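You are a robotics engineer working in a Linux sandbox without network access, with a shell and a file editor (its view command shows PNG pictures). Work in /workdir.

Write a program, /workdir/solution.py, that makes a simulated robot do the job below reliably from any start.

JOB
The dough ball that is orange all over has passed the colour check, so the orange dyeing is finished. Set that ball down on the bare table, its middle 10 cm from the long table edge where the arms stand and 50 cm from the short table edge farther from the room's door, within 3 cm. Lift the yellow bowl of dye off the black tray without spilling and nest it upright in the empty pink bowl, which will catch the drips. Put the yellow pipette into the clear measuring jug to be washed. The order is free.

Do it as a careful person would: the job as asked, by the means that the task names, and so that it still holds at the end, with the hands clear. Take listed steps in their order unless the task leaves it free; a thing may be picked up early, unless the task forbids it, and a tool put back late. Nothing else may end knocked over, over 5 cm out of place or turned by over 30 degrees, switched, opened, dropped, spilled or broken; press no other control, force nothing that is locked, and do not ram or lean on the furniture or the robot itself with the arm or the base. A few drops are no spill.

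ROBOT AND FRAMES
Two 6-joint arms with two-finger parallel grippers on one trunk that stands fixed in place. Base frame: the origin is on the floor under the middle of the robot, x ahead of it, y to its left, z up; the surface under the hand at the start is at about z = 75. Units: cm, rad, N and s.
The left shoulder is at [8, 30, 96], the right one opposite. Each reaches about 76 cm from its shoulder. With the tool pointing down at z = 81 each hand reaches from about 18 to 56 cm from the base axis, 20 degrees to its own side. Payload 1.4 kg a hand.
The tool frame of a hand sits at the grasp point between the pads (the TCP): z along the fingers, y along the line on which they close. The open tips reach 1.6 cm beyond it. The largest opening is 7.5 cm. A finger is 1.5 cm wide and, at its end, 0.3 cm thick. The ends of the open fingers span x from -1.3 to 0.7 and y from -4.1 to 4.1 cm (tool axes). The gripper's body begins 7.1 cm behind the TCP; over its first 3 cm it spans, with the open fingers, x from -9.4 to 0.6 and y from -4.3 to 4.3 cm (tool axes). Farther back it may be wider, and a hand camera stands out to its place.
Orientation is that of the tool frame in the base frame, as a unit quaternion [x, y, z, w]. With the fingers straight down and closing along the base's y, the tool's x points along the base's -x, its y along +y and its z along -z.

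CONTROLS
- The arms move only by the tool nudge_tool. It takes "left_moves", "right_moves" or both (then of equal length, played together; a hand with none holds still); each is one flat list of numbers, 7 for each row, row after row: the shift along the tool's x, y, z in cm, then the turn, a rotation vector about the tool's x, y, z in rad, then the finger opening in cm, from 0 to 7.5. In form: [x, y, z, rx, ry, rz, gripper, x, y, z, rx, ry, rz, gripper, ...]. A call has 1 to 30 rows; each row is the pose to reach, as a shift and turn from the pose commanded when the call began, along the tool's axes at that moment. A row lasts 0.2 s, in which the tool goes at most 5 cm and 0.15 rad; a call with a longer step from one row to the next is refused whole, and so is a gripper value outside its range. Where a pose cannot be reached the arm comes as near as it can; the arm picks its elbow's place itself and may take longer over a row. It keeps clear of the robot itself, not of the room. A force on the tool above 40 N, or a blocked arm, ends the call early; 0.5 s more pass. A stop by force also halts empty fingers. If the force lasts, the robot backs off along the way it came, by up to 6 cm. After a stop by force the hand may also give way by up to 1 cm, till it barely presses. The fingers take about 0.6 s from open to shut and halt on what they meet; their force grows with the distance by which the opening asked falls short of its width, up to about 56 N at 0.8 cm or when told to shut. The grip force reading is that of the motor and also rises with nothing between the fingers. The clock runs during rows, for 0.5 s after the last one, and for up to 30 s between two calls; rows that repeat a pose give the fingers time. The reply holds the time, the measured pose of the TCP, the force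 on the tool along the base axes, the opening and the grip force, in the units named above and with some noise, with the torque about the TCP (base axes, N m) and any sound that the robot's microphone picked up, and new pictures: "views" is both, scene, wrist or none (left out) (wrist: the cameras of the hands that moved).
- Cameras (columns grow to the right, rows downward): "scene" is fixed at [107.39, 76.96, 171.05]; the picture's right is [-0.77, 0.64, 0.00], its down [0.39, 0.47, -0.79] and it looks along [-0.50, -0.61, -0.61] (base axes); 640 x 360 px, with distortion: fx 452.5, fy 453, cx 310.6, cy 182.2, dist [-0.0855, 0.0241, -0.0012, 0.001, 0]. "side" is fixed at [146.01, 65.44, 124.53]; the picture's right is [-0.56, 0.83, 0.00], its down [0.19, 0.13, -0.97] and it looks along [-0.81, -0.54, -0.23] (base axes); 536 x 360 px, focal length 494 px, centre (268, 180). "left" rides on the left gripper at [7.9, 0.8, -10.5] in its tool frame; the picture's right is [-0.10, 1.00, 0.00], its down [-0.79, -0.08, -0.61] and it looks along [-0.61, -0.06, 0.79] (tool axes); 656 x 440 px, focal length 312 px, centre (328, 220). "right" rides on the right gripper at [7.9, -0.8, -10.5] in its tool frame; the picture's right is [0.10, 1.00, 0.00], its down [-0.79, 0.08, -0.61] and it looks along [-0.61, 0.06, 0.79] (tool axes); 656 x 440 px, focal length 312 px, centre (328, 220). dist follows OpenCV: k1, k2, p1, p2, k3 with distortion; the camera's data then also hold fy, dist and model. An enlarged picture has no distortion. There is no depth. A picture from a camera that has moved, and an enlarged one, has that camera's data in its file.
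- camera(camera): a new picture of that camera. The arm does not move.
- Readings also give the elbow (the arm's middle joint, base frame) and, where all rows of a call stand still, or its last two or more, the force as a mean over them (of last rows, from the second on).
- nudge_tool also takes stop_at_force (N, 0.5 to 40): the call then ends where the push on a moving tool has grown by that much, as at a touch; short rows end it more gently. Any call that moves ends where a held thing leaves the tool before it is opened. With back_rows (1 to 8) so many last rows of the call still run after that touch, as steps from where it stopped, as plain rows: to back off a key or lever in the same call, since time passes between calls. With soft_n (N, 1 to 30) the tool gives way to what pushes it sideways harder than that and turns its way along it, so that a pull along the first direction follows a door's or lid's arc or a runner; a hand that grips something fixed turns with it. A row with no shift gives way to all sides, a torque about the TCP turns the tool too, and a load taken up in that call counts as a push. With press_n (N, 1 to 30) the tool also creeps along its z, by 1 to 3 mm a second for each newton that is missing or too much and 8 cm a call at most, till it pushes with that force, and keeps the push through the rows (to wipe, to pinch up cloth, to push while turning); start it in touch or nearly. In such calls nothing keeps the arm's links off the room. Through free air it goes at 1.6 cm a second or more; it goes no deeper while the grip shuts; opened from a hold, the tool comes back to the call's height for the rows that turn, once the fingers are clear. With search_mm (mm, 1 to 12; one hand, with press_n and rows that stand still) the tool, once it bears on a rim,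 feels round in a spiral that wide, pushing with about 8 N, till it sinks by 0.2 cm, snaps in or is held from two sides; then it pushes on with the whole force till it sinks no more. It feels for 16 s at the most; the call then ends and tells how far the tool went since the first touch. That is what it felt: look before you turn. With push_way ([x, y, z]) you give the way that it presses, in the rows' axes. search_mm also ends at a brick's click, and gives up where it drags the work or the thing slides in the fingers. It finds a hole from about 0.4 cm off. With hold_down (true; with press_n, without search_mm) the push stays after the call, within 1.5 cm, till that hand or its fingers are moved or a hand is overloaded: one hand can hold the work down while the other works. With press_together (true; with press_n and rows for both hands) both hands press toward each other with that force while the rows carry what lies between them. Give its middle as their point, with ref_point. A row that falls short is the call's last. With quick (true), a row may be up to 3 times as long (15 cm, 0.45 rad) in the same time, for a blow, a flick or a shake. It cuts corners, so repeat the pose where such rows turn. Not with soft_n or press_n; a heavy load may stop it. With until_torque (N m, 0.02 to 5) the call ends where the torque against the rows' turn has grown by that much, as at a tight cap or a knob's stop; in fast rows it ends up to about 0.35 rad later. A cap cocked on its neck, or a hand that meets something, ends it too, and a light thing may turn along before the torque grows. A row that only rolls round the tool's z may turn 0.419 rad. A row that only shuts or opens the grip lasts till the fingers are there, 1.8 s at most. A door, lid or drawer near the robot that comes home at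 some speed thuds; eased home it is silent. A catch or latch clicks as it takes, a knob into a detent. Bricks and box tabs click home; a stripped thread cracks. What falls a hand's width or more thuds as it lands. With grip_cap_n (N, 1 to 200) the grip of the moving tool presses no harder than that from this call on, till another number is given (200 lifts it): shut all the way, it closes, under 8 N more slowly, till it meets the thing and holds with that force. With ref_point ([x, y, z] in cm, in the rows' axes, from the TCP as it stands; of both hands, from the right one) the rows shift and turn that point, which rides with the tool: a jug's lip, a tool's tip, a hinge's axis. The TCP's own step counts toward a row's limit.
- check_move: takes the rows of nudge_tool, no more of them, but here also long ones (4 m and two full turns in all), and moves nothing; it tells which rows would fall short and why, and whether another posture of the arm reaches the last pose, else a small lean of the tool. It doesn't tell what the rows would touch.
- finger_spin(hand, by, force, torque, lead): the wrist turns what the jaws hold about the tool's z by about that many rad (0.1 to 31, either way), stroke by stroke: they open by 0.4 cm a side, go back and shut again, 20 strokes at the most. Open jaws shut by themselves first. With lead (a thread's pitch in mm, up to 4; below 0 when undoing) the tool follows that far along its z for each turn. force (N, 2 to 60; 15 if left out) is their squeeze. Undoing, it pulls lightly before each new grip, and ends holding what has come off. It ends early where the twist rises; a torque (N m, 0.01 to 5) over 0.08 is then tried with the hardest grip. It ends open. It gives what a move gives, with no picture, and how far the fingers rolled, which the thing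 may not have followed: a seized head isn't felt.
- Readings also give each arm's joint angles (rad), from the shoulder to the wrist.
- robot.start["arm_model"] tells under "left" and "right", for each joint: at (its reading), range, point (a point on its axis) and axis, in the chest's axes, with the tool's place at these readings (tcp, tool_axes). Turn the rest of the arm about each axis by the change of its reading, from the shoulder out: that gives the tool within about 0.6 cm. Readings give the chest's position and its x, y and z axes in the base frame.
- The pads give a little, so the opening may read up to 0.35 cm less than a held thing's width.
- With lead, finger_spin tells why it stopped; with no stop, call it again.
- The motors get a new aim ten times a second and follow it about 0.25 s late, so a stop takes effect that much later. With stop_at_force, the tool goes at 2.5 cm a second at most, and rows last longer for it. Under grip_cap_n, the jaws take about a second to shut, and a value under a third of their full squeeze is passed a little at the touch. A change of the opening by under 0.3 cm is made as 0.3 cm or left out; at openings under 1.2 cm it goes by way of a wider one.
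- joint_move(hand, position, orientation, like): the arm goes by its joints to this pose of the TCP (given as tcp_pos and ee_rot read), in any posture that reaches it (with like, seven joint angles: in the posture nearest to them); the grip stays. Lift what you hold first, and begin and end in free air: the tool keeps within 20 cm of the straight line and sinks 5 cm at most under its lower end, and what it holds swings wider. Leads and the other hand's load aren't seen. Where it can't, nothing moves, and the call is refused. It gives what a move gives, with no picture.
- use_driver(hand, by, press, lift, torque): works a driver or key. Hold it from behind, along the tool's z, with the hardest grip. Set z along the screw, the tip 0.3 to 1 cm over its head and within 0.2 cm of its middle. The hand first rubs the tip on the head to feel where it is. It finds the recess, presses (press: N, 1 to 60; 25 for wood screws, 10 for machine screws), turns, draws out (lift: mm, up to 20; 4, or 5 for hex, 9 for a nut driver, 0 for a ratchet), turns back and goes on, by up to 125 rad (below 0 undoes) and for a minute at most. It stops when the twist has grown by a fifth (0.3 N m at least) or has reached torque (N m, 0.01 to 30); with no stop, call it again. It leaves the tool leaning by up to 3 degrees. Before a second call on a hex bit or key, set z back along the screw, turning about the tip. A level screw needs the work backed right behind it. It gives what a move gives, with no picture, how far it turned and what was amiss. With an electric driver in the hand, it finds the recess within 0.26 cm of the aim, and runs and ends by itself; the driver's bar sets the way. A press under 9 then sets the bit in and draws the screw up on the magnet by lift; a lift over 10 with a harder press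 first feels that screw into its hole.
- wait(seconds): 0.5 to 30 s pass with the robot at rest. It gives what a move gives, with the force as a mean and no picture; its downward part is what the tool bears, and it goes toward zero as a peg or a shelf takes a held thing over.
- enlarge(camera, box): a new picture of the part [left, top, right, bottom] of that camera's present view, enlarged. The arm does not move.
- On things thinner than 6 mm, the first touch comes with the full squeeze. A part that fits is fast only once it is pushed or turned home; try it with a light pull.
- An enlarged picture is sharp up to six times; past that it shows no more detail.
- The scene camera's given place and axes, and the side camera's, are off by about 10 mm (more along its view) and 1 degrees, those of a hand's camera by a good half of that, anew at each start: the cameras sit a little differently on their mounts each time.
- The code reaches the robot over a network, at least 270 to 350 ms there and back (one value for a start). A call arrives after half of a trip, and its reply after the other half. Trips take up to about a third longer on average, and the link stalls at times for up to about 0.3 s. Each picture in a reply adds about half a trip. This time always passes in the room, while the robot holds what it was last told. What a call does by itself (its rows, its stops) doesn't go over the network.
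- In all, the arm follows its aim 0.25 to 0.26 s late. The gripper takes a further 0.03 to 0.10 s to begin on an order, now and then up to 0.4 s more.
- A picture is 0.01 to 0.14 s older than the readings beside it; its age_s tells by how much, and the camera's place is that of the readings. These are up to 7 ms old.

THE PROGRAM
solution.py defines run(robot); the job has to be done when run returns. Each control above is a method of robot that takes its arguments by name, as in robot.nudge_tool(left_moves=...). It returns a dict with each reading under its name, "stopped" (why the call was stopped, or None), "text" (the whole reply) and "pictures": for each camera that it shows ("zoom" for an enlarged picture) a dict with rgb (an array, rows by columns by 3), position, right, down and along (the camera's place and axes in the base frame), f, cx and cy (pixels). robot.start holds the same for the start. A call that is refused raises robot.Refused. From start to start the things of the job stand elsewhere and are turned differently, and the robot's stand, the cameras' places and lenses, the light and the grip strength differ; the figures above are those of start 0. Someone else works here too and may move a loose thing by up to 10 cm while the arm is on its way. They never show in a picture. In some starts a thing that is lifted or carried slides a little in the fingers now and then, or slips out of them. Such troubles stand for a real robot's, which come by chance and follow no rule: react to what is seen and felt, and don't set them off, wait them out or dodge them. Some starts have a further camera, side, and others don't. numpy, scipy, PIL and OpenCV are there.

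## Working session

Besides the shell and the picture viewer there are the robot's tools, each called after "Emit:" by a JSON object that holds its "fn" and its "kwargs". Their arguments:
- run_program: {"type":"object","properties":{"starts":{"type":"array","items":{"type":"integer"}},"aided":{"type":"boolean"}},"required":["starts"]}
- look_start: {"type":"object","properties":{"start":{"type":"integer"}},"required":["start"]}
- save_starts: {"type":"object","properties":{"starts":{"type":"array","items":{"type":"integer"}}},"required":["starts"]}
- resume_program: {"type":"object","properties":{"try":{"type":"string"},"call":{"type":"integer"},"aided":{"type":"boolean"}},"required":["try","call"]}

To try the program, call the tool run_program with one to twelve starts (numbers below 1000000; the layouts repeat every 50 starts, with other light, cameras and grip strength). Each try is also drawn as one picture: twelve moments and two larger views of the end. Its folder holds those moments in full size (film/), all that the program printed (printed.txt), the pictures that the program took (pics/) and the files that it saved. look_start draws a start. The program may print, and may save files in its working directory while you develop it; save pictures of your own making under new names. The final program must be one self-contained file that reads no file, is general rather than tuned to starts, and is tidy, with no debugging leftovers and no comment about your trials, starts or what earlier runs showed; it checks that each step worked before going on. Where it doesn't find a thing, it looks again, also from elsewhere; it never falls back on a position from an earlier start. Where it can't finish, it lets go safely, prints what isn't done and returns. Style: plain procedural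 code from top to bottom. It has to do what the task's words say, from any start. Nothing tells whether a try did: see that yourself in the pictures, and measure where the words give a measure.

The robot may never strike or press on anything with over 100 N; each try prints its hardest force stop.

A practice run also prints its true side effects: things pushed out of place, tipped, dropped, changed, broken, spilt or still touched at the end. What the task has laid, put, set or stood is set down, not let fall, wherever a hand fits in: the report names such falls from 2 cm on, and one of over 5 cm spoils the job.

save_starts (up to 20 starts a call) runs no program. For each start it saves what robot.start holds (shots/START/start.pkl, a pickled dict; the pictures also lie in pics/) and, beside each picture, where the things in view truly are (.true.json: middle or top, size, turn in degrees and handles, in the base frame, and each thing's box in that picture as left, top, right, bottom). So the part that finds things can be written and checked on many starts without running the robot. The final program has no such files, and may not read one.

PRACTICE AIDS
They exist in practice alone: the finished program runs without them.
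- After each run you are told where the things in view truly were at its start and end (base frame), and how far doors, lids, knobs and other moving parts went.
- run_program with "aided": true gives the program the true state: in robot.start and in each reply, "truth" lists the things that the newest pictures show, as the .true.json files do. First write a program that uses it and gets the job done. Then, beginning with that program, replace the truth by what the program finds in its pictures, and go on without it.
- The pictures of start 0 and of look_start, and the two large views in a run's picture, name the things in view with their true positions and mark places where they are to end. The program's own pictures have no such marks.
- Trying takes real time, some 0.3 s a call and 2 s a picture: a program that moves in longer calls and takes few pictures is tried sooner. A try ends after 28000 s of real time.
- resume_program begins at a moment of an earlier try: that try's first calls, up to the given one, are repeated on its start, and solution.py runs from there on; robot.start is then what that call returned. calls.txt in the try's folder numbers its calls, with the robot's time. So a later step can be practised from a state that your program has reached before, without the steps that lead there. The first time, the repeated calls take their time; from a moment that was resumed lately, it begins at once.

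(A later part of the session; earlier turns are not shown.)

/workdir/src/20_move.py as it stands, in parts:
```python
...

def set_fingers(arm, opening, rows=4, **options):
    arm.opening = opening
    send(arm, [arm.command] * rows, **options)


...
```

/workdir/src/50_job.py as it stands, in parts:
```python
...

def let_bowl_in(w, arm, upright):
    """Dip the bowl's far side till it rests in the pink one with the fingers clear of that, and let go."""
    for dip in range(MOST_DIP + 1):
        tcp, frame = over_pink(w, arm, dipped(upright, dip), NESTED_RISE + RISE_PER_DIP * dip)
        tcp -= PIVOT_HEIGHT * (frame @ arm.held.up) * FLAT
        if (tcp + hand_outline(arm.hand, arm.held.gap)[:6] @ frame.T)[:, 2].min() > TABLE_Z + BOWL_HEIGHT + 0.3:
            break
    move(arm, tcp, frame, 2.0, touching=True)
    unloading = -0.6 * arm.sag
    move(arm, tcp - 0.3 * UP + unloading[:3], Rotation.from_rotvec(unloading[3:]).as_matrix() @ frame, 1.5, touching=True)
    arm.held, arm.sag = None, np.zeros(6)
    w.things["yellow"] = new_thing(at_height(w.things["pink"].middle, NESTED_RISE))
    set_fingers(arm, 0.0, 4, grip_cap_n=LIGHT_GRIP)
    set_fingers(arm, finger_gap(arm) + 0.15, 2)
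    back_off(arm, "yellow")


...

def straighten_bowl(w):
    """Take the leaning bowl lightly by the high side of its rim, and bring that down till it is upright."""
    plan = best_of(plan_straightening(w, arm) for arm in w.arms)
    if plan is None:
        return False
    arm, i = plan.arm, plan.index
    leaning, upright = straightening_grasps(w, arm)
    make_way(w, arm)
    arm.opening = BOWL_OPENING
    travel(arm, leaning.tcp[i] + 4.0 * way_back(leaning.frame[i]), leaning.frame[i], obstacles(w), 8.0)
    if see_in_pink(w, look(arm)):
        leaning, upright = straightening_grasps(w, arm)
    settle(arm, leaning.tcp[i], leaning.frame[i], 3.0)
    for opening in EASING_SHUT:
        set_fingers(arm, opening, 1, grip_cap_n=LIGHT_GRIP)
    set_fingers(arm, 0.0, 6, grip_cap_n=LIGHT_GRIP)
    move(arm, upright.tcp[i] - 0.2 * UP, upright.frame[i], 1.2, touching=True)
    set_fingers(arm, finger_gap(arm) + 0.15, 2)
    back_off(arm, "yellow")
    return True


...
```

Emit:
{"fn": "run_program", "kwargs": {"starts": [106,118,125,129,133,135,101,102,103,104], "aided": true}}

```text
start 106: the program ran to its end; ended at 668 s after 244 calls; force stops 0; side effects: pink bowl was pushed out of place; picture: runs/041_start106/film.png
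truly, at the start (base frame, cm): all-orange dough ball middle [68.0, 20.0, 77.7], turned 90.0 degrees; craft table middle [107.0, 20.0, 37.5], turned 90.0 degrees; plastic bowl middle [71.0, 9.0, 78.0], turned 90.0 degrees; plastic bowl middle [50.8, 32.9, 77.7], turned 112.0 degrees; yellow pipette middle [50.3, 3.6, 75.5], turned 88.0 degrees; measuring jug middle [70.5, -20.0, 82.2], turned 0.0 degrees; yellow pipette bulb middle [50.1, 9.0, 75.7], slid to -0.0 (shut 0.0, open 0.6); dark dried chickpea middle [55.1, 7.9, 75.4], turned 90.0 degrees; steel mixing bowl middle [62.0, -54.0, 80.2], turned 90.0 degrees; dark dried chickpea middle [64.4, -4.1, 75.4], turned 90.0 degrees; orange-dotted dough ball middle [75.5, 22.0, 77.4], turned 90.0 degrees; lid middle [52.5, 67.0, 86.1], turned 98.0 degrees; dye bottle middle [52.5, 67.0, 80.8], turned 98.0 degrees; orange-flecked dough ball middle [77.5, 13.2, 77.4], turned 90.0 degrees; split dough ball middle [82.1, 28.1, 77.4], turned 90.0 degrees; kitchen scale middle [82.0, -34.5, 75.9], turned 94.0 degrees
truly, at the end (base frame, cm): all-orange dough ball middle [56.0, -21.7, 77.4], turned 74.0 degrees; craft table middle [107.0, 20.0, 37.5], turned 90.0 degrees; plastic bowl middle [51.1, 28.5, 79.3], turned -16.0 degrees; plastic bowl middle [51.1, 28.5, 77.7], turned 164.0 degrees; yellow pipette middle [50.3, 3.6, 75.5], turned 88.0 degrees; measuring jug middle [70.5, -20.0, 82.2], turned 0.0 degrees; scrap of dried leaf middle [55.8, 18.2, 75.2], turned 90.0 degrees; dark dried chickpea middle [55.1, 7.9, 75.4], turned 90.0 degrees; orange-dotted dough ball middle [75.5, 22.0, 77.4], turned 90.0 degrees; orange-flecked dough ball middle [77.5, 13.2, 77.4], turned 90.0 degrees; lid middle [52.5, 67.0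, 86.1], turned 98.0 degrees; split dough ball middle [82.1, 28.1, 77.4], turned 90.0 degrees; steel mixing bowl middle [62.0, -54.0, 80.2], turned 90.0 degrees; dye bottle middle [52.5, 67.0, 80.8], turned 98.0 degrees; dark dried chickpea middle [64.4, -4.1, 75.4], turned 90.0 degrees; blue-patched dough ball middle [82.2, 14.9, 77.5], turned 90.0 degrees
truly, parts that move: yellow pipette bulb slides from 0 (shut) to 6 (open) mm: -0 at the start, -0 to -0 on the way, -0 at the end; red-stained pipette bulb slides from 0 (shut) to 6 (open) mm: -0 at the start, -0 to -0 on the way, -0 at the end; kitchen scale tare button slides from 0 (shut) to 2 (open) mm: -0 at the start, -0 to -0 on the way, -0 at the end

start 118: the program ran to its end; ended at 521 s after 196 calls; force stops 0; side effects: something was spilt; picture: runs/041_start118/film.png
truly, at the start (base frame, cm): all-orange dough ball middle [68.0, 20.0, 77.7], turned 90.0 degrees; craft table middle [107.0, 20.0, 37.5], turned 90.0 degrees; plastic bowl middle [71.0, 9.0, 78.0], turned 90.0 degrees; plastic bowl middle [51.8, 26.4, 77.7], turned 83.0 degrees; yellow pipette middle [50.5, 10.7, 75.5], turned -77.0 degrees; measuring jug middle [70.5, -20.0, 82.2], turned 0.0 degrees; scrap of dried leaf middle [55.8, 18.2, 75.2], turned 90.0 degrees; dark dried chickpea middle [56.3, 9.8, 75.3], turned 90.0 degrees; dark dried chickpea middle [55.1, 7.9, 75.4], turned 90.0 degrees; yellow pipette bulb middle [52.1, 5.5, 75.7], slid to -0.0 (shut 0.0, open 0.6); steel mixing bowl middle [62.0, -54.0, 80.2], turned 90.0 degrees; dark dried chickpea middle [64.4, -4.1, 75.4], turned 90.0 degrees; orange-dotted dough ball middle [75.5, 22.0, 77.4], turned 90.0 degrees; lid middle [52.5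, 67.0, 86.1], turned 98.0 degrees; dye bottle middle [52.5, 67.0, 80.8], turned 98.0 degrees; orange-flecked dough ball middle [77.5, 13.2, 77.4], turned 90.0 degrees
truly, at the end (base frame, cm): all-orange dough ball middle [55.8, -22.1, 77.4], turned 70.0 degrees; craft table middle [107.0, 20.0, 37.5], turned 90.0 degrees; plastic bowl middle [51.0, 25.3, 79.3], turned 25.0 degrees; plastic bowl middle [51.0, 25.3, 77.7], turned 65.0 degrees; yellow pipette middle [50.5, 10.7, 75.5], turned -77.0 degrees; measuring jug middle [70.5, -20.0, 82.2], turned 0.0 degrees; scrap of dried leaf middle [55.8, 18.2, 75.2], turned 90.0 degrees; dark dried chickpea middle [55.1, 7.9, 75.4], turned 90.0 degrees; orange-dotted dough ball middle [75.5, 22.0, 77.4], turned 90.0 degrees; orange-flecked dough ball middle [77.5, 13.2, 77.4], turned 90.0 degrees; split dough ball middle [82.1, 28.1, 77.4], turned 90.0 degrees; steel mixing bowl middle [62.0, -54.0, 80.2], turned 90.0 degrees; dark dried chickpea middle [64.4, -4.1, 75.4], turned 90.0 degrees; blue-patched dough ball middle [82.2, 14.9, 77.5], turned 90.0 degrees; lid middle [52.5, 67.0, 86.1], turned 98.0 degrees; dye bottle middle [52.5, 67.0, 80.8], turned 98.0 degrees
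truly, parts that move: yellow pipette bulb slides from 0 (shut) to 6 (open) mm: -0 at the start, -0 to -0 on the way, -0 at the end; red-stained pipette bulb slides from 0 (shut) to 6 (open) mm: -0 at the start, -0 to -0 on the way, -0 at the end; kitchen scale tare button slides from 0 (shut) to 2 (open) mm: -0 at the start, -0 to -0 on the way, -0 at the end
A move was cut short: stopped in row 11 (left hand): the held thing left the tool; the commanded pose is now the measured one

start 125: the program ran to its end; ended at 1015 s after 373 calls; force stops 0; side effects: pink bowl was pushed out of place; picture: runs/041_start125/film.png
truly, at the start (base frame, cm): all-orange dough ball middle [68.0, 25.0, 77.7], turned 90.0 degrees; craft table middle [107.0, 25.0, 37.5], turned 90.0 degrees; plastic bowl middle [71.0, 14.0, 78.0], turned 90.0 degrees; plastic bowl middle [50.3, 34.5, 77.7], turned 113.0 degrees; yellow pipette middle [48.9, 3.2, 75.5], turned 134.0 degrees; measuring jug middle [70.5, -15.0, 82.2], turned 0.0 degrees; scrap of dried leaf middle [55.8, 23.2, 75.2], turned 90.0 degrees; yellow pipette bulb middle [44.9, 6.8, 75.7], slid to -0.0 (shut 0.0, open 0.6); steel mixing bowl middle [62.0, -49.0, 80.2], turned 90.0 degrees; orange-dotted dough ball middle [75.5, 27.0, 77.4], turned 90.0 degrees; dark dried chickpea middle [64.4, 0.9, 75.4], turned 90.0 degrees; orange-flecked dough ball middle [77.5, 18.2, 77.4], turned 90.0 degrees; lid middle [52.5, 72.0, 86.1], turned 98.0 degrees; split dough ball middle [82.1, 33.1, 77.4], turned 90.0 degrees; kitchen scale middle [82.0, -29.5, 75.9], turned 94.0 degrees; dye bottle middle [52.5, 72.0, 80.8], turned 98.0 degrees
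truly, at the end (base frame, cm): all-orange dough ball middle [55.5, -16.6, 77.4], turned 44.0 degrees; craft table middle [107.0, 25.0, 37.5], turned 90.0 degrees; plastic bowl middle [50.8, 30.4, 79.5], turned -83.0 degrees; plastic bowl middle [50.8, 30.4, 77.7], turned 81.0 degrees; yellow pipette middle [48.9, 3.2, 75.5], turned 134.0 degrees; measuring jug middle [70.5, -15.0, 82.2], turned 0.0 degrees; scrap of dried leaf middle [55.8, 23.2, 75.2], turned 90.0 degrees; yellow pipette bulb middle [44.9, 6.8, 75.7], slid to -0.0 (shut 0.0, open 0.6); dark dried chickpea middle [55.1, 12.9, 75.4], turned 90.0 degrees; steel mixing bowl middle [62.0, -49.0, 80.2], turned 90.0 degrees; orange-dotted dough ball middle [75.5, 27.0, 77.4], turned 90.0 degrees
truly, parts that move: yellow pipette bulb slides from 0 (shut) to 6 (open) mm: -0 at the start, -0 to -0 on the way, -0 at the end; red-stained pipette bulb slides from 0 (shut) to 6 (open) mm: -0 at the start, -0 to -0 on the way, -0 at the end; kitchen scale tare button slides from 0 (shut) to 2 (open) mm: -0 at the start, -0 to -0 on the way, -0 at the end

start 129: the program ran to its end; ended at 905 s after 336 calls; force stops 0; side effects: spilled 8 ml or g; pink bowl was pushed out of place; something was spilt; picture: runs/041_start129/film.png
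truly, at the start (base frame, cm): all-orange dough ball middle [58.0, 25.0, 77.7], turned 90.0 degrees; craft table middle [97.0, 25.0, 37.5], turned 90.0 degrees; plastic bowl middle [61.0, 14.0, 78.0], turned 90.0 degrees; plastic bowl middle [40.7, 36.3, 77.7], turned 9.0 degrees; yellow pipette middle [37.3, -8.3, 75.5], turned 88.0 degrees; measuring jug middle [60.5, -15.0, 82.2], turned 0.0 degrees; scrap of dried leaf middle [45.8, 23.2, 75.2], turned 90.0 degrees; dark dried chickpea middle [46.3, 14.8, 75.3], turned 90.0 degrees; dark dried chickpea middle [45.1, 12.9, 75.4], turned 90.0 degrees; steel mixing bowl middle [52.0, -49.0, 80.2], turned 90.0 degrees; orange-dotted dough ball middle [65.5, 27.0, 77.4], turned 90.0 degrees; orange-flecked dough ball middle [67.5, 18.2, 77.4], turned 90.0 degrees; split dough ball middle [72.1, 33.1, 77.4], turned 90.0 degrees; kitchen scale middle [72.0, -29.5, 75.9], turned 94.0 degrees; dark dried chickpea middle [54.4, 0.9, 75.4], turned 90.0 degrees; blue-patched dough ball middle [72.2, 19.9, 77.5], turned 90.0 degrees
truly, at the end (base frame, cm): all-orange dough ball middle [45.5, -17.0, 77.4], turned 90.0 degrees; craft table middle [97.0, 25.0, 37.5], turned 90.0 degrees; plastic bowl middle [41.4, 31.3, 79.3], turned -98.0 degrees; plastic bowl middle [41.4, 31.3, 77.7], turned -78.0 degrees; yellow pipette middle [37.3, -8.3, 75.5], turned 88.0 degrees; measuring jug middle [60.5, -15.0, 82.2], turned 0.0 degrees; scrap of dried leaf middle [45.8, 23.2, 75.2], turned 90.0 degrees; steel mixing bowl middle [52.0, -49.0, 80.2], turned 90.0 degrees; dark dried chickpea middle [45.1, 12.9, 75.4], turned 90.0 degrees; orange-dotted dough ball middle [65.5, 27.0, 77.4], turned 90.0 degrees; dark dried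 chickpea middle [54.4, 0.9, 75.4], turned 90.0 degrees; orange-flecked dough ball middle [67.8, 18.5, 77.4], turned 82.0 degrees
truly, parts that move: yellow pipette bulb slides from 0 (shut) to 6 (open) mm: -0 at the start, -0 to -0 on the way, -0 at the end; kitchen scale tare button slides from 0 (shut) to 2 (open) mm: -0 at the start, -0 to -0 on the way, -0 at the end; red-stained pipette bulb slides from 0 (shut) to 6 (open) mm: -0 at the start, -0 to -0 on the way, -0 at the end

start 133: the program ran to its end; ended at 312 s after 112 calls; force stops 0; side effects: spilled 130 ml or g; something was spilt; picture: runs/041_start133/film.png
truly, at the start (base frame, cm): all-orange dough ball middle [63.0, 20.0, 77.7], turned 90.0 degrees; craft table middle [102.0, 20.0, 37.5], turned 90.0 degrees; plastic bowl middle [66.0, 9.0, 78.0], turned 90.0 degrees; plastic bowl middle [45.7, 28.2, 77.7], turned -68.0 degrees; yellow pipette middle [46.0, -8.1, 75.5], turned 110.0 degrees; measuring jug middle [65.5, -20.0, 82.2], turned 0.0 degrees; scrap of dried leaf middle [50.8, 18.2, 75.2], turned 90.0 degrees; dark dried chickpea middle [51.3, 9.8, 75.3], turned 90.0 degrees; dark dried chickpea middle [50.1, 7.9, 75.4], turned 90.0 degrees; yellow pipette bulb middle [43.8, -3.1, 75.7], slid to -0.0 (shut 0.0, open 0.6); steel mixing bowl middle [57.0, -54.0, 80.2], turned 90.0 degrees; orange-dotted dough ball middle [70.5, 22.0, 77.4], turned 90.0 degrees; dark dried chickpea middle [59.4, -4.1, 75.4], turned 90.0 degrees; lid middle [47.5, 67.0, 86.1], turned 98.0 degrees; dye bottle middle [47.5, 67.0, 80.8], turned 98.0 degrees; orange-flecked dough ball middle [72.5, 13.2, 77.4], turned 90.0 degrees
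truly, at the end (base frame, cm): all-orange dough ball middle [50.4, -21.8, 77.4], turned 59.0 degrees; craft table middle [102.0, 20.0, 37.5], turned 90.0 degrees; plastic bowl middle [45.8, 27.8, 79.3], turned -27.0 degrees; plastic bowl middle [45.8, 27.8, 77.7], turned -67.0 degrees; yellow pipette middle [46.0, -8.1, 75.5], turned 110.0 degrees; measuring jug middle [65.5, -20.0, 82.2], turned 0.0 degrees; dark dried chickpea middle [50.0, 7.7, 75.4], turned 90.0 degrees; steel mixing bowl middle [57.0, -54.0, 80.2], turned 90.0 degrees; lid middle [47.5, 67.0, 86.1], turned 98.0 degrees; orange-dotted dough ball middle [70.9, 22.5, 77.4], turned 79.0 degrees; dye bottle middle [47.5, 67.0, 80.8], turned 98.0 degrees
truly, parts that move: yellow pipette bulb slides from 0 (shut) to 6 (open) mm: -0 at the start, -0 to -0 on the way, -0 at the end; red-stained pipette bulb slides from 0 (shut) to 6 (open) mm: -0 at the start, -0 to -0 on the way, -0 at the end
A move was cut short: stopped in row 18 (left hand): the held thing left the tool; the commanded pose is now the measured one

start 135: the program ran to its end; ended at 1315 s after 463 calls; force stops 0; side effects: spilled 96 ml or g; pink bowl was pushed out of place; something was spilt; picture: runs/041_start135/film.png
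truly, at the start (base frame, cm): all-orange dough ball middle [63.0, 15.0, 77.7], turned 90.0 degrees; craft table middle [102.0, 15.0, 37.5], turned 90.0 degrees; plastic bowl middle [66.0, 4.0, 78.0], turned 90.0 degrees; plastic bowl middle [47.3, 23.0, 77.7], turned -92.0 degrees; yellow pipette middle [43.9, -5.3, 75.5], turned 114.0 degrees; measuring jug middle [65.5, -25.0, 82.2], turned 0.0 degrees; scrap of dried leaf middle [50.8, 13.2, 75.2], turned 90.0 degrees; dark dried chickpea middle [51.3, 4.8, 75.3], turned 90.0 degrees; dark dried chickpea middle [59.4, -9.1, 75.4], turned 90.0 degrees; dark dried chickpea middle [50.1, 2.9, 75.4], turned 90.0 degrees; yellow pipette bulb middle [41.4, -0.5, 75.7], slid to -0.0 (shut 0.0, open 0.6); lid middle [47.5, 62.0, 86.1], turned 98.0 degrees; dye bottle middle [47.5, 62.0, 80.8], turned 98.0 degrees; steel mixing bowl middle [57.0, -59.0, 80.2], turned 90.0 degrees; orange-dotted dough ball middle [70.5, 17.0, 77.4], turned 90.0 degrees; lid middle [48.7, 68.8, 86.1], turned 80.0 degrees
truly, at the end (base frame, cm): all-orange dough ball middle [50.3, -26.9, 77.4], turned 74.0 degrees; craft table middle [102.0, 15.0, 37.5], turned 90.0 degrees; plastic bowl middle [46.4, 19.1, 79.3], turned -45.0 degrees; plastic bowl middle [46.4, 19.1, 77.7], turned 35.0 degrees; yellow pipette middle [43.9, -5.3, 75.5], turned 114.0 degrees; measuring jug middle [65.5, -25.0, 82.2], turned 0.0 degrees; dark dried chickpea middle [50.1, 2.9, 75.4], turned 90.0 degrees; steel mixing bowl middle [57.0, -59.0, 80.2], turned 90.0 degrees; lid middle [47.5, 62.0, 86.1], turned 98.0 degrees; orange-dotted dough ball middle [70.5, 17.0, 77.4], turned 90.0 degrees; dye bottle middle [47.5, 62.0, 80.8], turned 98.0 degrees
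truly, parts that move: yellow pipette bulb slides from 0 (shut) to 6 (open) mm: -0 at the start, -0 to -0 on the way, -0 at the end; red-stained pipette bulb slides from 0 (shut) to 6 (open) mm: -0 at the start, -0 to -0 on the way, -0 at the end
A move was cut short: stopped in row 18 (left hand): the held thing left the tool; the commanded pose is now the measured one

start 101: the program ran to its end; ended at 791 s after 294 calls; force stops 0; side effects: none; picture: runs/041_start101/film.png
truly, at the start (base frame, cm): all-orange dough ball middle [63.0, 25.0, 77.7], turned 90.0 degrees; craft table middle [102.0, 25.0, 37.5], turned 90.0 degrees; plastic bowl middle [66.0, 14.0, 78.0], turned 90.0 degrees; plastic bowl middle [45.4, 37.8, 77.7], turned -102.0 degrees; yellow pipette middle [41.3, 0.4, 75.5], turned -89.0 degrees; measuring jug middle [65.5, -15.0, 82.2], turned 0.0 degrees; scrap of dried leaf middle [50.8, 23.2, 75.2], turned 90.0 degrees; dark dried chickpea middle [51.3, 14.8, 75.3], turned 90.0 degrees; dark dried chickpea middle [50.1, 12.9, 75.4], turned 90.0 degrees; steel mixing bowl middle [57.0, -49.0, 80.2], turned 90.0 degrees; yellow pipette bulb middle [41.7, -5.0, 75.7], slid to -0.0 (shut 0.0, open 0.6); orange-dotted dough ball middle [70.5, 27.0, 77.4], turned 90.0 degrees; orange-flecked dough ball middle [72.5, 18.2, 77.4], turned 90.0 degrees; dark dried chickpea middle [59.4, 0.9, 75.4], turned 90.0 degrees; split dough ball middle [77.1, 33.1, 77.4], turned 90.0 degrees; kitchen scale middle [77.0, -29.5, 75.9], turned 94.0 degrees
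truly, at the end (base frame, cm): all-orange dough ball middle [50.8, -17.2, 77.4], turned 60.0 degrees; craft table middle [102.0, 25.0, 37.5], turned 90.0 degrees; plastic bowl middle [46.1, 34.1, 79.3], turned -56.0 degrees; plastic bowl middle [46.1, 34.1, 77.7], turned -96.0 degrees; yellow pipette middle [41.3, 0.4, 75.5], turned -89.0 degrees; measuring jug middle [65.5, -15.0, 82.2], turned 0.0 degrees; scrap of dried leaf middle [50.8, 23.2, 75.2], turned 90.0 degrees; dark dried chickpea middle [50.1, 12.9, 75.4], turned 90.0 degrees; orange-dotted dough ball middle [70.5, 27.0, 77.4], turned 90.0 degrees; steel mixing bowl middle [57.0, -49.0, 80.2], turned 90.0 degrees; orange-flecked dough ball middle [72.7, 18.3, 77.4], turned 90.0 degrees; lid middle [47.5, 72.0, 86.1], turned 98.0 degrees; split dough ball middle [77.1, 33.1, 77.4], turned 90.0 degrees; dye bottle middle [47.5, 72.0, 80.8], turned 98.0 degrees; dark dried chickpea middle [59.4, 0.9, 75.4], turned 90.0 degrees; blue-patched dough ball middle [77.2, 19.9, 77.5], turned 90.0 degrees
truly, parts that move: yellow pipette bulb slides from 0 (shut) to 6 (open) mm: -0 at the start, -0 to -0 on the way, -0 at the end; red-stained pipette bulb slides from 0 (shut) to 6 (open) mm: -0 at the start, -0 to -0 on the way, -0 at the end; kitchen scale tare button slides from 0 (shut) to 2 (open) mm: -0 at the start, -0 to -0 on the way, -0 at the end

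start 102: the program ran to its end; ended at 447 s after 165 calls; force stops 0; side effects: none; picture: runs/041_start102/film.png
truly, at the start (base frame, cm): all-orange dough ball middle [58.0, 25.0, 77.7], turned 90.0 degrees; craft table middle [97.0, 25.0, 37.5], turned 90.0 degrees; plastic bowl middle [61.0, 14.0, 78.0], turned 90.0 degrees; plastic bowl middle [41.1, 37.3, 77.7], turned 86.0 degrees; yellow pipette middle [40.0, 6.6, 75.5], turned 88.0 degrees; measuring jug middle [60.5, -15.0, 82.2], turned 0.0 degrees; scrap of dried leaf middle [45.8, 23.2, 75.2], turned 90.0 degrees; dark dried chickpea middle [46.3, 14.8, 75.3], turned 90.0 degrees; yellow pipette bulb middle [39.8, 12.0, 75.7], slid to -0.0 (shut 0.0, open 0.6); dark dried chickpea middle [45.1, 12.9, 75.4], turned 90.0 degrees; steel mixing bowl middle [52.0, -49.0, 80.2], turned 90.0 degrees; orange-dotted dough ball middle [65.5, 27.0, 77.4], turned 90.0 degrees; orange-flecked dough ball middle [67.5, 18.2, 77.4], turned 90.0 degrees; split dough ball middle [72.1, 33.1, 77.4], turned 90.0 degrees; kitchen scale middle [72.0, -29.5, 75.9], turned 94.0 degrees; dark dried chickpea middle [54.4, 0.9, 75.4], turned 90.0 degrees
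truly, at the end (base frame, cm): all-orange dough ball middle [46.2, -17.4, 77.4], turned 90.0 degrees; craft table middle [97.0, 25.0, 37.5], turned 90.0 degrees; plastic bowl middle [42.0, 37.3, 79.3], turned 67.0 degrees; plastic bowl middle [42.0, 37.3, 77.7], turned 67.0 degrees; yellow pipette middle [40.0, 6.6, 75.5], turned 88.0 degrees; measuring jug middle [60.5, -15.0, 82.2], turned 0.0 degrees; scrap of dried leaf middle [45.8, 23.2, 75.2], turned 90.0 degrees; steel mixing bowl middle [52.0, -49.0, 80.2], turned 90.0 degrees; dark dried chickpea middle [46.3, 14.8, 75.3], turned 90.0 degrees; yellow pipette bulb middle [39.8, 12.0, 75.7], slid to -0.0 (shut 0.0, open 0.6); dark dried chickpea middle [45.1, 12.9, 75.4], turned 90.0 degrees; orange-dotted dough ball middle [65.5, 27.0, 77.4], turned 90.0 degrees; lid middle [42.5, 72.0, 86.1], turned 98.0 degrees; dye bottle middle [42.5, 72.0, 80.8], turned 98.0 degrees; split dough ball middle [72.1, 33.1, 77.4], turned 90.0 degrees; orange-flecked dough ball middle [67.9, 18.4, 77.4], turned 86.0 degrees
truly, parts that move: yellow pipette bulb slides from 0 (shut) to 6 (open) mm: -0 at the start, -0 to -0 on the way, -0 at the end; kitchen scale tare button slides from 0 (shut) to 2 (open) mm: -0 at the start, -0 to -0 on the way, -0 at the end; red-stained pipette bulb slides from 0 (shut) to 6 (open) mm: -0 at the start, -0 to -0 on the way, -0 at the end
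A move was cut short: stopped in row 7 (left hand): the held thing left the tool; the commanded pose is now the measured one

start 103: the program ran to its end; ended at 998 s after 362 calls; force stops 0; side effects: none; picture: runs/041_start103/film.png
truly, at the start (base frame, cm): all-orange dough ball middle [63.0, 20.0, 77.7], turned 90.0 degrees; craft table middle [102.0, 20.0, 37.5], turned 90.0 degrees; plastic bowl middle [66.0, 9.0, 78.0], turned 90.0 degrees; plastic bowl middle [46.1, 34.8, 77.7], turned 89.0 degrees; yellow pipette middle [42.1, -6.1, 75.5], turned 84.0 degrees; measuring jug middle [65.5, -20.0, 82.2], turned 0.0 degrees; scrap of dried leaf middle [50.8, 18.2, 75.2], turned 90.0 degrees; dark dried chickpea middle [51.3, 9.8, 75.3], turned 90.0 degrees; dark dried chickpea middle [50.1, 7.9, 75.4], turned 90.0 degrees; steel mixing bowl middle [57.0, -54.0, 80.2], turned 90.0 degrees; yellow pipette bulb middle [42.3, -0.7, 75.7], slid to -0.0 (shut 0.0, open 0.6); orange-dotted dough ball middle [70.5, 22.0, 77.4], turned 90.0 degrees; dark dried chickpea middle [59.4, -4.1, 75.4], turned 90.0 degrees; lid middle [47.5, 67.0, 86.1], turned 98.0 degrees; orange-flecked dough ball middle [72.5, 13.2, 77.4], turned 90.0 degrees; dye bottle middle [47.5, 67.0, 80.8], turned 98.0 degrees
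truly, at the end (base frame, cm): all-orange dough ball middle [50.4, -21.8, 77.4], turned 45.0 degrees; craft table middle [102.0, 20.0, 37.5], turned 90.0 degrees; plastic bowl middle [46.0, 33.9, 79.3], turned -81.0 degrees; plastic bowl middle [46.0, 33.9, 77.7], turned 79.0 degrees; yellow pipette middle [42.1, -6.1, 75.5], turned 84.0 degrees; measuring jug middle [65.5, -20.0, 82.2], turned 0.0 degrees; scrap of dried leaf middle [50.8, 18.2, 75.2], turned 90.0 degrees; steel mixing bowl middle [57.0, -54.0, 80.2], turned 90.0 degrees; dark dried chickpea middle [50.1, 7.9, 75.4], turned 90.0 degrees; lid middle [47.5, 67.0, 86.1], turned 98.0 degrees; dye bottle middle [47.5, 67.0, 80.8], turned 98.0 degrees; orange-dotted dough ball middle [70.5, 22.0, 77.4], turned 90.0 degrees
truly, parts that move: yellow pipette bulb slides from 0 (shut) to 6 (open) mm: -0 at the start, -0 to -0 on the way, -0 at the end; red-stained pipette bulb slides from 0 (shut) to 6 (open) mm: -0 at the start, -0 to -0 on the way, -0 at the end; kitchen scale tare button slides from 0 (shut) to 2 (open) mm: -0 at the start, -0 to -0 on the way, -0 at the end

start 104: the program ran to its end; ended at 1037 s after 379 calls; force stops 0; side effects: none; picture: runs/041_start104/film.png
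truly, at the start (base frame, cm): all-orange dough ball middle [63.0, 20.0, 77.7], turned 90.0 degrees; craft table middle [102.0, 20.0, 37.5], turned 90.0 degrees; plastic bowl middle [66.0, 9.0, 78.0], turned 90.0 degrees; plastic bowl middle [46.2, 32.6, 77.7], turned -168.0 degrees; yellow pipette middle [47.2, -11.1, 75.5], turned -65.0 degrees; measuring jug middle [65.5, -20.0, 82.2], turned 0.0 degrees; scrap of dried leaf middle [50.8, 18.2, 75.2], turned 90.0 degrees; yellow pipette bulb middle [49.8, -15.9, 75.7], slid to -0.0 (shut 0.0, open 0.6); dark dried chickpea middle [51.3, 9.8, 75.3], turned 90.0 degrees; dark dried chickpea middle [50.1, 7.9, 75.4], turned 90.0 degrees; steel mixing bowl middle [57.0, -54.0, 80.2], turned 90.0 degrees; orange-dotted dough ball middle [70.5, 22.0, 77.4], turned 90.0 degrees; dark dried chickpea middle [59.4, -4.1, 75.4], turned 90.0 degrees; orange-flecked dough ball middle [72.5, 13.2, 77.4], turned 90.0 degrees; split dough ball middle [77.1, 28.1, 77.4], turned 90.0 degrees; kitchen scale middle [77.0, -34.5, 75.9], turned 94.0 degrees
truly, at the end (base frame, cm): all-orange dough ball middle [50.2, -22.7, 77.5], turned 78.0 degrees; craft table middle [102.0, 20.0, 37.5], turned 90.0 degrees; plastic bowl middle [45.2, 31.7, 79.3], turned -91.0 degrees; plastic bowl middle [45.2, 31.7, 77.7], turned 169.0 degrees; yellow pipette middle [45.3, -10.9, 75.4], turned -63.0 degrees; measuring jug middle [65.5, -20.0, 82.2], turned 0.0 degrees; scrap of dried leaf middle [50.8, 18.2, 75.2], turned 90.0 degrees; steel mixing bowl middle [57.0, -54.0, 80.2], turned 90.0 degrees; dark dried chickpea middle [50.1, 7.9, 75.4], turned 90.0 degrees; yellow pipette bulb middle [47.7, -15.7, 76.0], slid to -0.0 (shut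 0.0, open 0.6); dye bottle middle [47.5, 67.0, 80.8], turned 98.0 degrees; orange-dotted dough ball middle [70.5, 22.0, 77.4], turned 90.0 degrees
truly, parts that move: yellow pipette bulb slides from 0 (shut) to 6 (open) mm: -0 at the start, -0 to -0 on the way, -0 at the end; kitchen scale tare button slides from 0 (shut) to 2 (open) mm: -0 at the start, -0 to -0 on the way, -0 at the end; red-stained pipette bulb slides from 0 (shut) to 6 (open) mm: -0 at the start, -0 to -0 on the way, -0 at the end
A move was cut short: stopped in row 15 (left hand): the held thing left the tool; the commanded pose is now the measured one
```

```bash
cd /workdir; for d in runs/041_*; do echo "$(basename $d): $(grep -h -E 'TRIAL|stopped' $d/log.txt | sed -E 's/TRIAL //; s/let_bowl_in/IN/; s/straighten_bowl/ST/; s/^([0-9]+) \S+ l (\S+) .*stopped.*/STOP \1 \2/; s/_run>//; s/<lambda>>//' | tr '\n' '|')"; done
```

```text
041_start101: IN 78 shift 1.2 yaw -5 end 79.5 t0|IN 133 shift 0.4 yaw -1 end 80.5 t14|ST 153 shift 0.4 yaw 2 end 79.3 t0|IN 205 shift 1.0 yaw -9 end 79.3 t0|IN 259 shift 0.4 yaw 3 end 80.6 t14|ST 278 shift 0.2 yaw 5 end 79.3 t0|stuck|fin|
041_start102: IN 81 shift 0.0 yaw 0 end 80.6 t13|ST 100 shift 0.3 yaw -7 end 79.3 t0|IN 152 shift 0.4 yaw 1 end 79.5 t2|STOP 163 unnest>lift_bowl>move|dropped|
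041_start103: IN 76 shift 0.6 yaw 0 end 80.6 t16|ST 96 shift 0.5 yaw 4 end 79.3 t0|IN 146 shift 0.6 yaw -1 end 80.5 t14|ST 165 shift 2.1 yaw -1 end 79.3 t0|IN 217 shift 0.4 yaw 1 end 80.6 t13|ST 236 shift 0.6 yaw -4 end 79.3 t0|IN 289 shift 0.4 yaw 1 end 80.4 t13|ST 308 shift 0.5 yaw 1 end 79.3 t0|IN 360 shift 0.8 yaw 0 end 79.3 t0|fin|
041_start104: STOP 35 handle_ball>set_down>travel|IN 100 shift 0.2 yaw -1 end 80.6 t15|ST 120 shift 0.4 yaw 1 end 79.3 t0|IN 175 shift 0.1 yaw 0 end 80.5 t15|ST 195 shift 1.6 yaw 0 end 79.3 t0|IN 250 shift 0.7 yaw -1 end 79.3 t0|IN 307 shift 0.6 yaw -2 end 79.3 t0|IN 358 shift 0.1 yaw 2 end 80.5 t13|ST 377 shift 0.3 yaw 7 end 79.3 t0|fin|
041_start106: IN 98 shift 0.8 yaw 2 end 79.3 t0|IN 152 shift 0.5 yaw 6 end 80.4 t12|ST 171 shift 0.4 yaw 5 end 79.3 t0|IN 227 shift 0.7 yaw 2 end 79.3 t0|stuck|fin|
041_start118: IN 92 shift 0.1 yaw 2 end 80.5 t13|ST 111 shift 0.1 yaw 1 end 79.3 t0|IN 163 shift 0.4 yaw -1 end 80.5 t14|ST 182 shift 0.2 yaw 0 end 79.3 t0|STOP 194 unnest>lift_bowl>move|dropped|
041_start125: IN 76 shift 0.2 yaw 0 end 80.5 t14|ST 95 shift 0.4 yaw 1 end 79.3 t0|IN 148 shift 0.3 yaw 3 end 80.6 t13|ST 167 shift 0.6 yaw 6 end 79.5 t0|IN 226 shift 0.2 yaw 0 end 80.5 t14|ST 245 shift 0.9 yaw -2 end 79.3 t0|IN 300 shift 0.8 yaw 2 end 79.6 t0|IN 352 shift 0.2 yaw 2 end 80.5 t12|ST 371 shift 0.6 yaw -3 end 79.5 t0|fin|
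041_start129: IN 84 shift 1.5 yaw -19 end 79.6 t0|IN 138 shift 0.5 yaw -5 end 79.3 t0|IN 191 shift 0.4 yaw -3 end 80.2 t10|ST 210 shift 2.8 yaw -14 end 79.3 t0|IN 262 shift 0.0 yaw 0 end 80.5 t12|ST 281 shift 0.4 yaw 5 end 79.3 t0|IN 334 shift 0.7 yaw -4 end 79.3 t0|fin|
041_start133: STOP 80 handle_bowl>nest_bowl>travel|IN 110 shift 0.4 yaw 1 end 79.3 t0|dropped|
041_start135: IN 94 shift 0.3 yaw 0 end 80.5 t14|ST 113 shift 0.3 yaw 1 end 79.3 t0|IN 167 shift 1.3 yaw 7 end 79.3 t0|IN 220 shift 1.4 yaw 6 end 79.3 t0|IN 275 shift 0.2 yaw 2 end 80.6 t14|ST 294 shift 0.4 yaw -6 end 79.3 t0|IN 346 shift 0.3 yaw 6 end 80.5 t12|STOP 361 handle_bowl>ST>move|ST 388 shift 2.6 yaw -24 end 81.6 t36|ST 461 shift 0.9 yaw -3 end 79.3 t0|fin|
```

```bash
cd /workdir; show(){ awk -v a=$2 -v b=$3 '/^[0-9]/{n=$1} n>=a && n<=b' runs/041_start$1/log.txt | sed -E 's/_run>//; s/handle_bowl>//; s/straighten_bowl/ST/; s/set_fingers/sf/; s/ D[0-9.]+//' | grep -v -E 'PLAN_STR.*None|sf 1 ' | cut -c1-150; echo; }; show 135 346 366; show 129 192 208; show 103 150 163
```

```text
346 957.8 l nest_bowl>let_bowl_in>back_off>rise>move 10 [43.3 22.1 90.7] t32 r-49 F [-1  0 -2] gap 3.0 0.1  
TRIAL let_bowl_in 346 shift 0.3 yaw 6 end 80.5 t12
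347 963.5 l bowl_done>bowl_in_pink>face>travel 24 [34.  22.5 96.4] t15 r-0 F [ 0 -1  0] gap 7.49 0.0  
348 None camera left bowl_done>bowl_in_pink
   SEE_IN_PINK True
      lean [ 9.85 -9.19] centre [47.13 19.01 80.15] pink [47.31 18.84 75.  ]
   BOWL_DONE False
349 966.0 l bowl_in_pink>face>travel 4 [33.  22.9 96. ] t14 r-0 F [ 4 -2  2] gap 7.49 0.0  
350 None camera left bowl_in_pink
   SEE_IN_PINK True
      lean [ 9.59 -9.76] centre [47.05 19.05 80.21] pink [47.23 18.87 75.  ]
   PLAN_STRAIGHTENING arm=left score=8.55
   PLAN_STRAIGHTENING arm=right score=7.47
351 972.2 l ST>travel 22 [43.4 22.4 88.8] t4 r-52 F [-4  1  0] gap 3.0 0.1  
352 None camera left ST
   SEE_IN_PINK False
      lean [ 9.59 -9.76] centre [47.05 19.05 80.21] pink [47.23 18.87 75.  ]
353 976.4 l ST>settle>settle>move 13 [43.4 22.4 84.8] t4 r-52 F [-1 -1  1] gap 3.0 0.0  
         settled [-0.04  0.06 -0.1 ] 0.3 at [43.3  22.32 84.73]
359 985.3 l ST>sf 6 [43.4 22.4 84.6] t4 r-52 F [0 0 1] gap 0.49 6.4  
360 992.2 l ST>move 30 [43.2 22.7 83.4] t12 r-49 F [4 0 1] gap 0.49 6.5  
      TRUE yellow [47.2 19.1 80. ] -7.0 3
361 996.5 l ST>move 24 [43.5 22.8 83.1] t18 r-47 F [ 0 -1  0] gap 0.0 38.5 stopped in row 18 (left hand): the held thing left the tool; the commanded 
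      TRUE yellow [48.7 17.6 81.3] -9.0 30
      TRUE pink [48.3 18.2 77.7] 68.0 
362 998.4 l free_hands>sf 4 [43.5 22.7 83.1] t18 r-47 F [0 1 1] gap 2.01 0.0  
363 1001.7 l free_hands>rise>move 12 [43.3 22.8 90.1] t18 r-47 F [ 0  0 -3] gap 2.01 0.0  
364 1006.8 l bowl_done>bowl_in_pink>face>travel 21 [33.  22.8 96.1] t14 r-0 F [ 3  0 -1] gap 7.49 0.2  
365 None camera left bowl_done>bowl_in_pink
   SEE_IN_PINK True
      lean [-20.23   6.01] centre [48.39 18.64 82.09] pink [48.02 18.75 75.  ]
   BOWL_DONE False
366 1009.5 l bowl_in_pink>face>travel 5 [35.9 21.9 96.1] t15 r-0 F [-3  2 -2] gap 7.49 0.0  

192 529.1 l bowl_done>bowl_in_pink>face>travel 15 [29.8 33.2 96.1] t13 r1 F [3 2 0] gap 7.51 0.1  
193 None camera left bowl_done>bowl_in_pink
   SEE_IN_PINK True
      lean [10.94 -5.76] centre [40.15 34.3  79.86] pink [40.35 34.19 75.  ]
   BOWL_DONE False
194 531.4 l bowl_in_pink>face>travel 4 [30.  33.2 96.2] t13 r1 F [1 1 0] gap 7.51 0.1  
195 None camera left bowl_in_pink
   SEE_IN_PINK True
      lean [10.96 -5.93] centre [40.21 34.32 79.82] pink [40.42 34.21 75.  ]
   PLAN_STRAIGHTENING arm=left score=7.06
   PLAN_STRAIGHTENING arm=right score=-0.57
196 537.1 l ST>travel 20 [36.5 37.5 88.2] t7 r-33 F [-3 -1 -1] gap 3.0 0.1  
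         miss [ 0.2  0.  -0.3] 0.3 sag [ 0.  -0.   0.1]
197 None camera left ST
   SEE_IN_PINK False
      lean [10.96 -5.93] centre [40.21 34.32 79.82] pink [40.42 34.21 75.  ]
198 541.2 l ST>settle>settle>move 13 [36.3 37.1 84.5] t7 r-33 F [0 0 1] gap 3.0 0.0  
         settled [-0.09 -0.06 -0.05] 0.4 at [36.04 37.15 84.28]
      TRUE yellow [42.3 32.5 79.3] -14.0 
      TRUE pink [42.3 32.5 77.7] -94.0 
204 550.9 l ST>sf 6 [36.2 37.2 84.3] t6 r-33 F [0 1 1] gap 0.0 14.6  
205 557.8 l ST>move 30 [36.  37.4 83.5] t13 r-29 F [ 4  1 -1] gap 0.0 14.4  
206 563.8 l ST>move 26 [35.7 37.7 82.9] t18 r-27 F [0 0 0] gap 0.0 14.8  
         miss [-0.1  0.   0.1] 0.3 sag [0.1 0.  0.1]
207 565.1 l ST>sf 2 [35.8 37.7 83. ] t18 r-27 F [ 1  0 -1] gap 0.19 0.0  
208 567.2 l ST>back_off>sf 5 [35.9 37.8 82.9] t18 r-26 F [ 2  0 -2] gap 3.0 0.1  

150 None camera left bowl_in_pink
   SEE_IN_PINK True
      lean [  6.49 -11.83] centre [45.62 34.16 80.08] pink [45.74 33.95 75.  ]
   PLAN_STRAIGHTENING arm=left score=8.08
151 427.9 l ST>travel 18 [43.6 38.9 88.5] t1 r-9 F [-6 -2  0] gap 2.83 0.0  
152 None camera left ST
   SEE_IN_PINK False
      lean [  6.49 -11.83] centre [45.62 34.16 80.08] pink [45.74 33.95 75.  ]
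153 432.0 l ST>settle>settle>move 13 [43.6 38.9 84.6] t1 r-9 F [0 0 2] gap 2.83 0.0  
         settled [0.06 0.09 0.03] 0.3 at [43.68 38.75 84.71]
      TRUE yellow [45.6 34.  79.3] 45.0 
159 441.5 l ST>sf 6 [43.4 38.9 84.2] t1 r-9 F [-4 -1 -1] gap 0.0 38.3  
160 448.4 l ST>move 30 [43.4 39.1 82.9] t9 r-5 F [3 0 1] gap 0.0 38.4  
161 453.9 l ST>move 23 [43.3 39.1 82.3] t14 r-2 F [1 1 2] gap 0.0 38.7  
      TRUE yellow [45.5 34.3 79.3] 45.0 1
         miss [ 0.  -0.4  0. ] 1.0 sag [ 0.   0.1 -0. ]
162 455.1 l ST>sf 2 [43.3 39.2 82.2] t14 r-2 F [ 0 -1  2] gap 0.19 0.0  
      TRUE yellow [45.4 35.1 79.3] 47.0 
      TRUE pink [45.4 35.1 77.7] 87.0 
163 457.1 l ST>back_off>sf 5 [43.3 39.2 82.2] t14 r-2 F [0 0 1] gap 3.0 0.0  
      TRUE yellow [45.2 35.9 79.6] 47.0 5
      TRUE pink [45.2 35.8 78. ] 87.0 5
```

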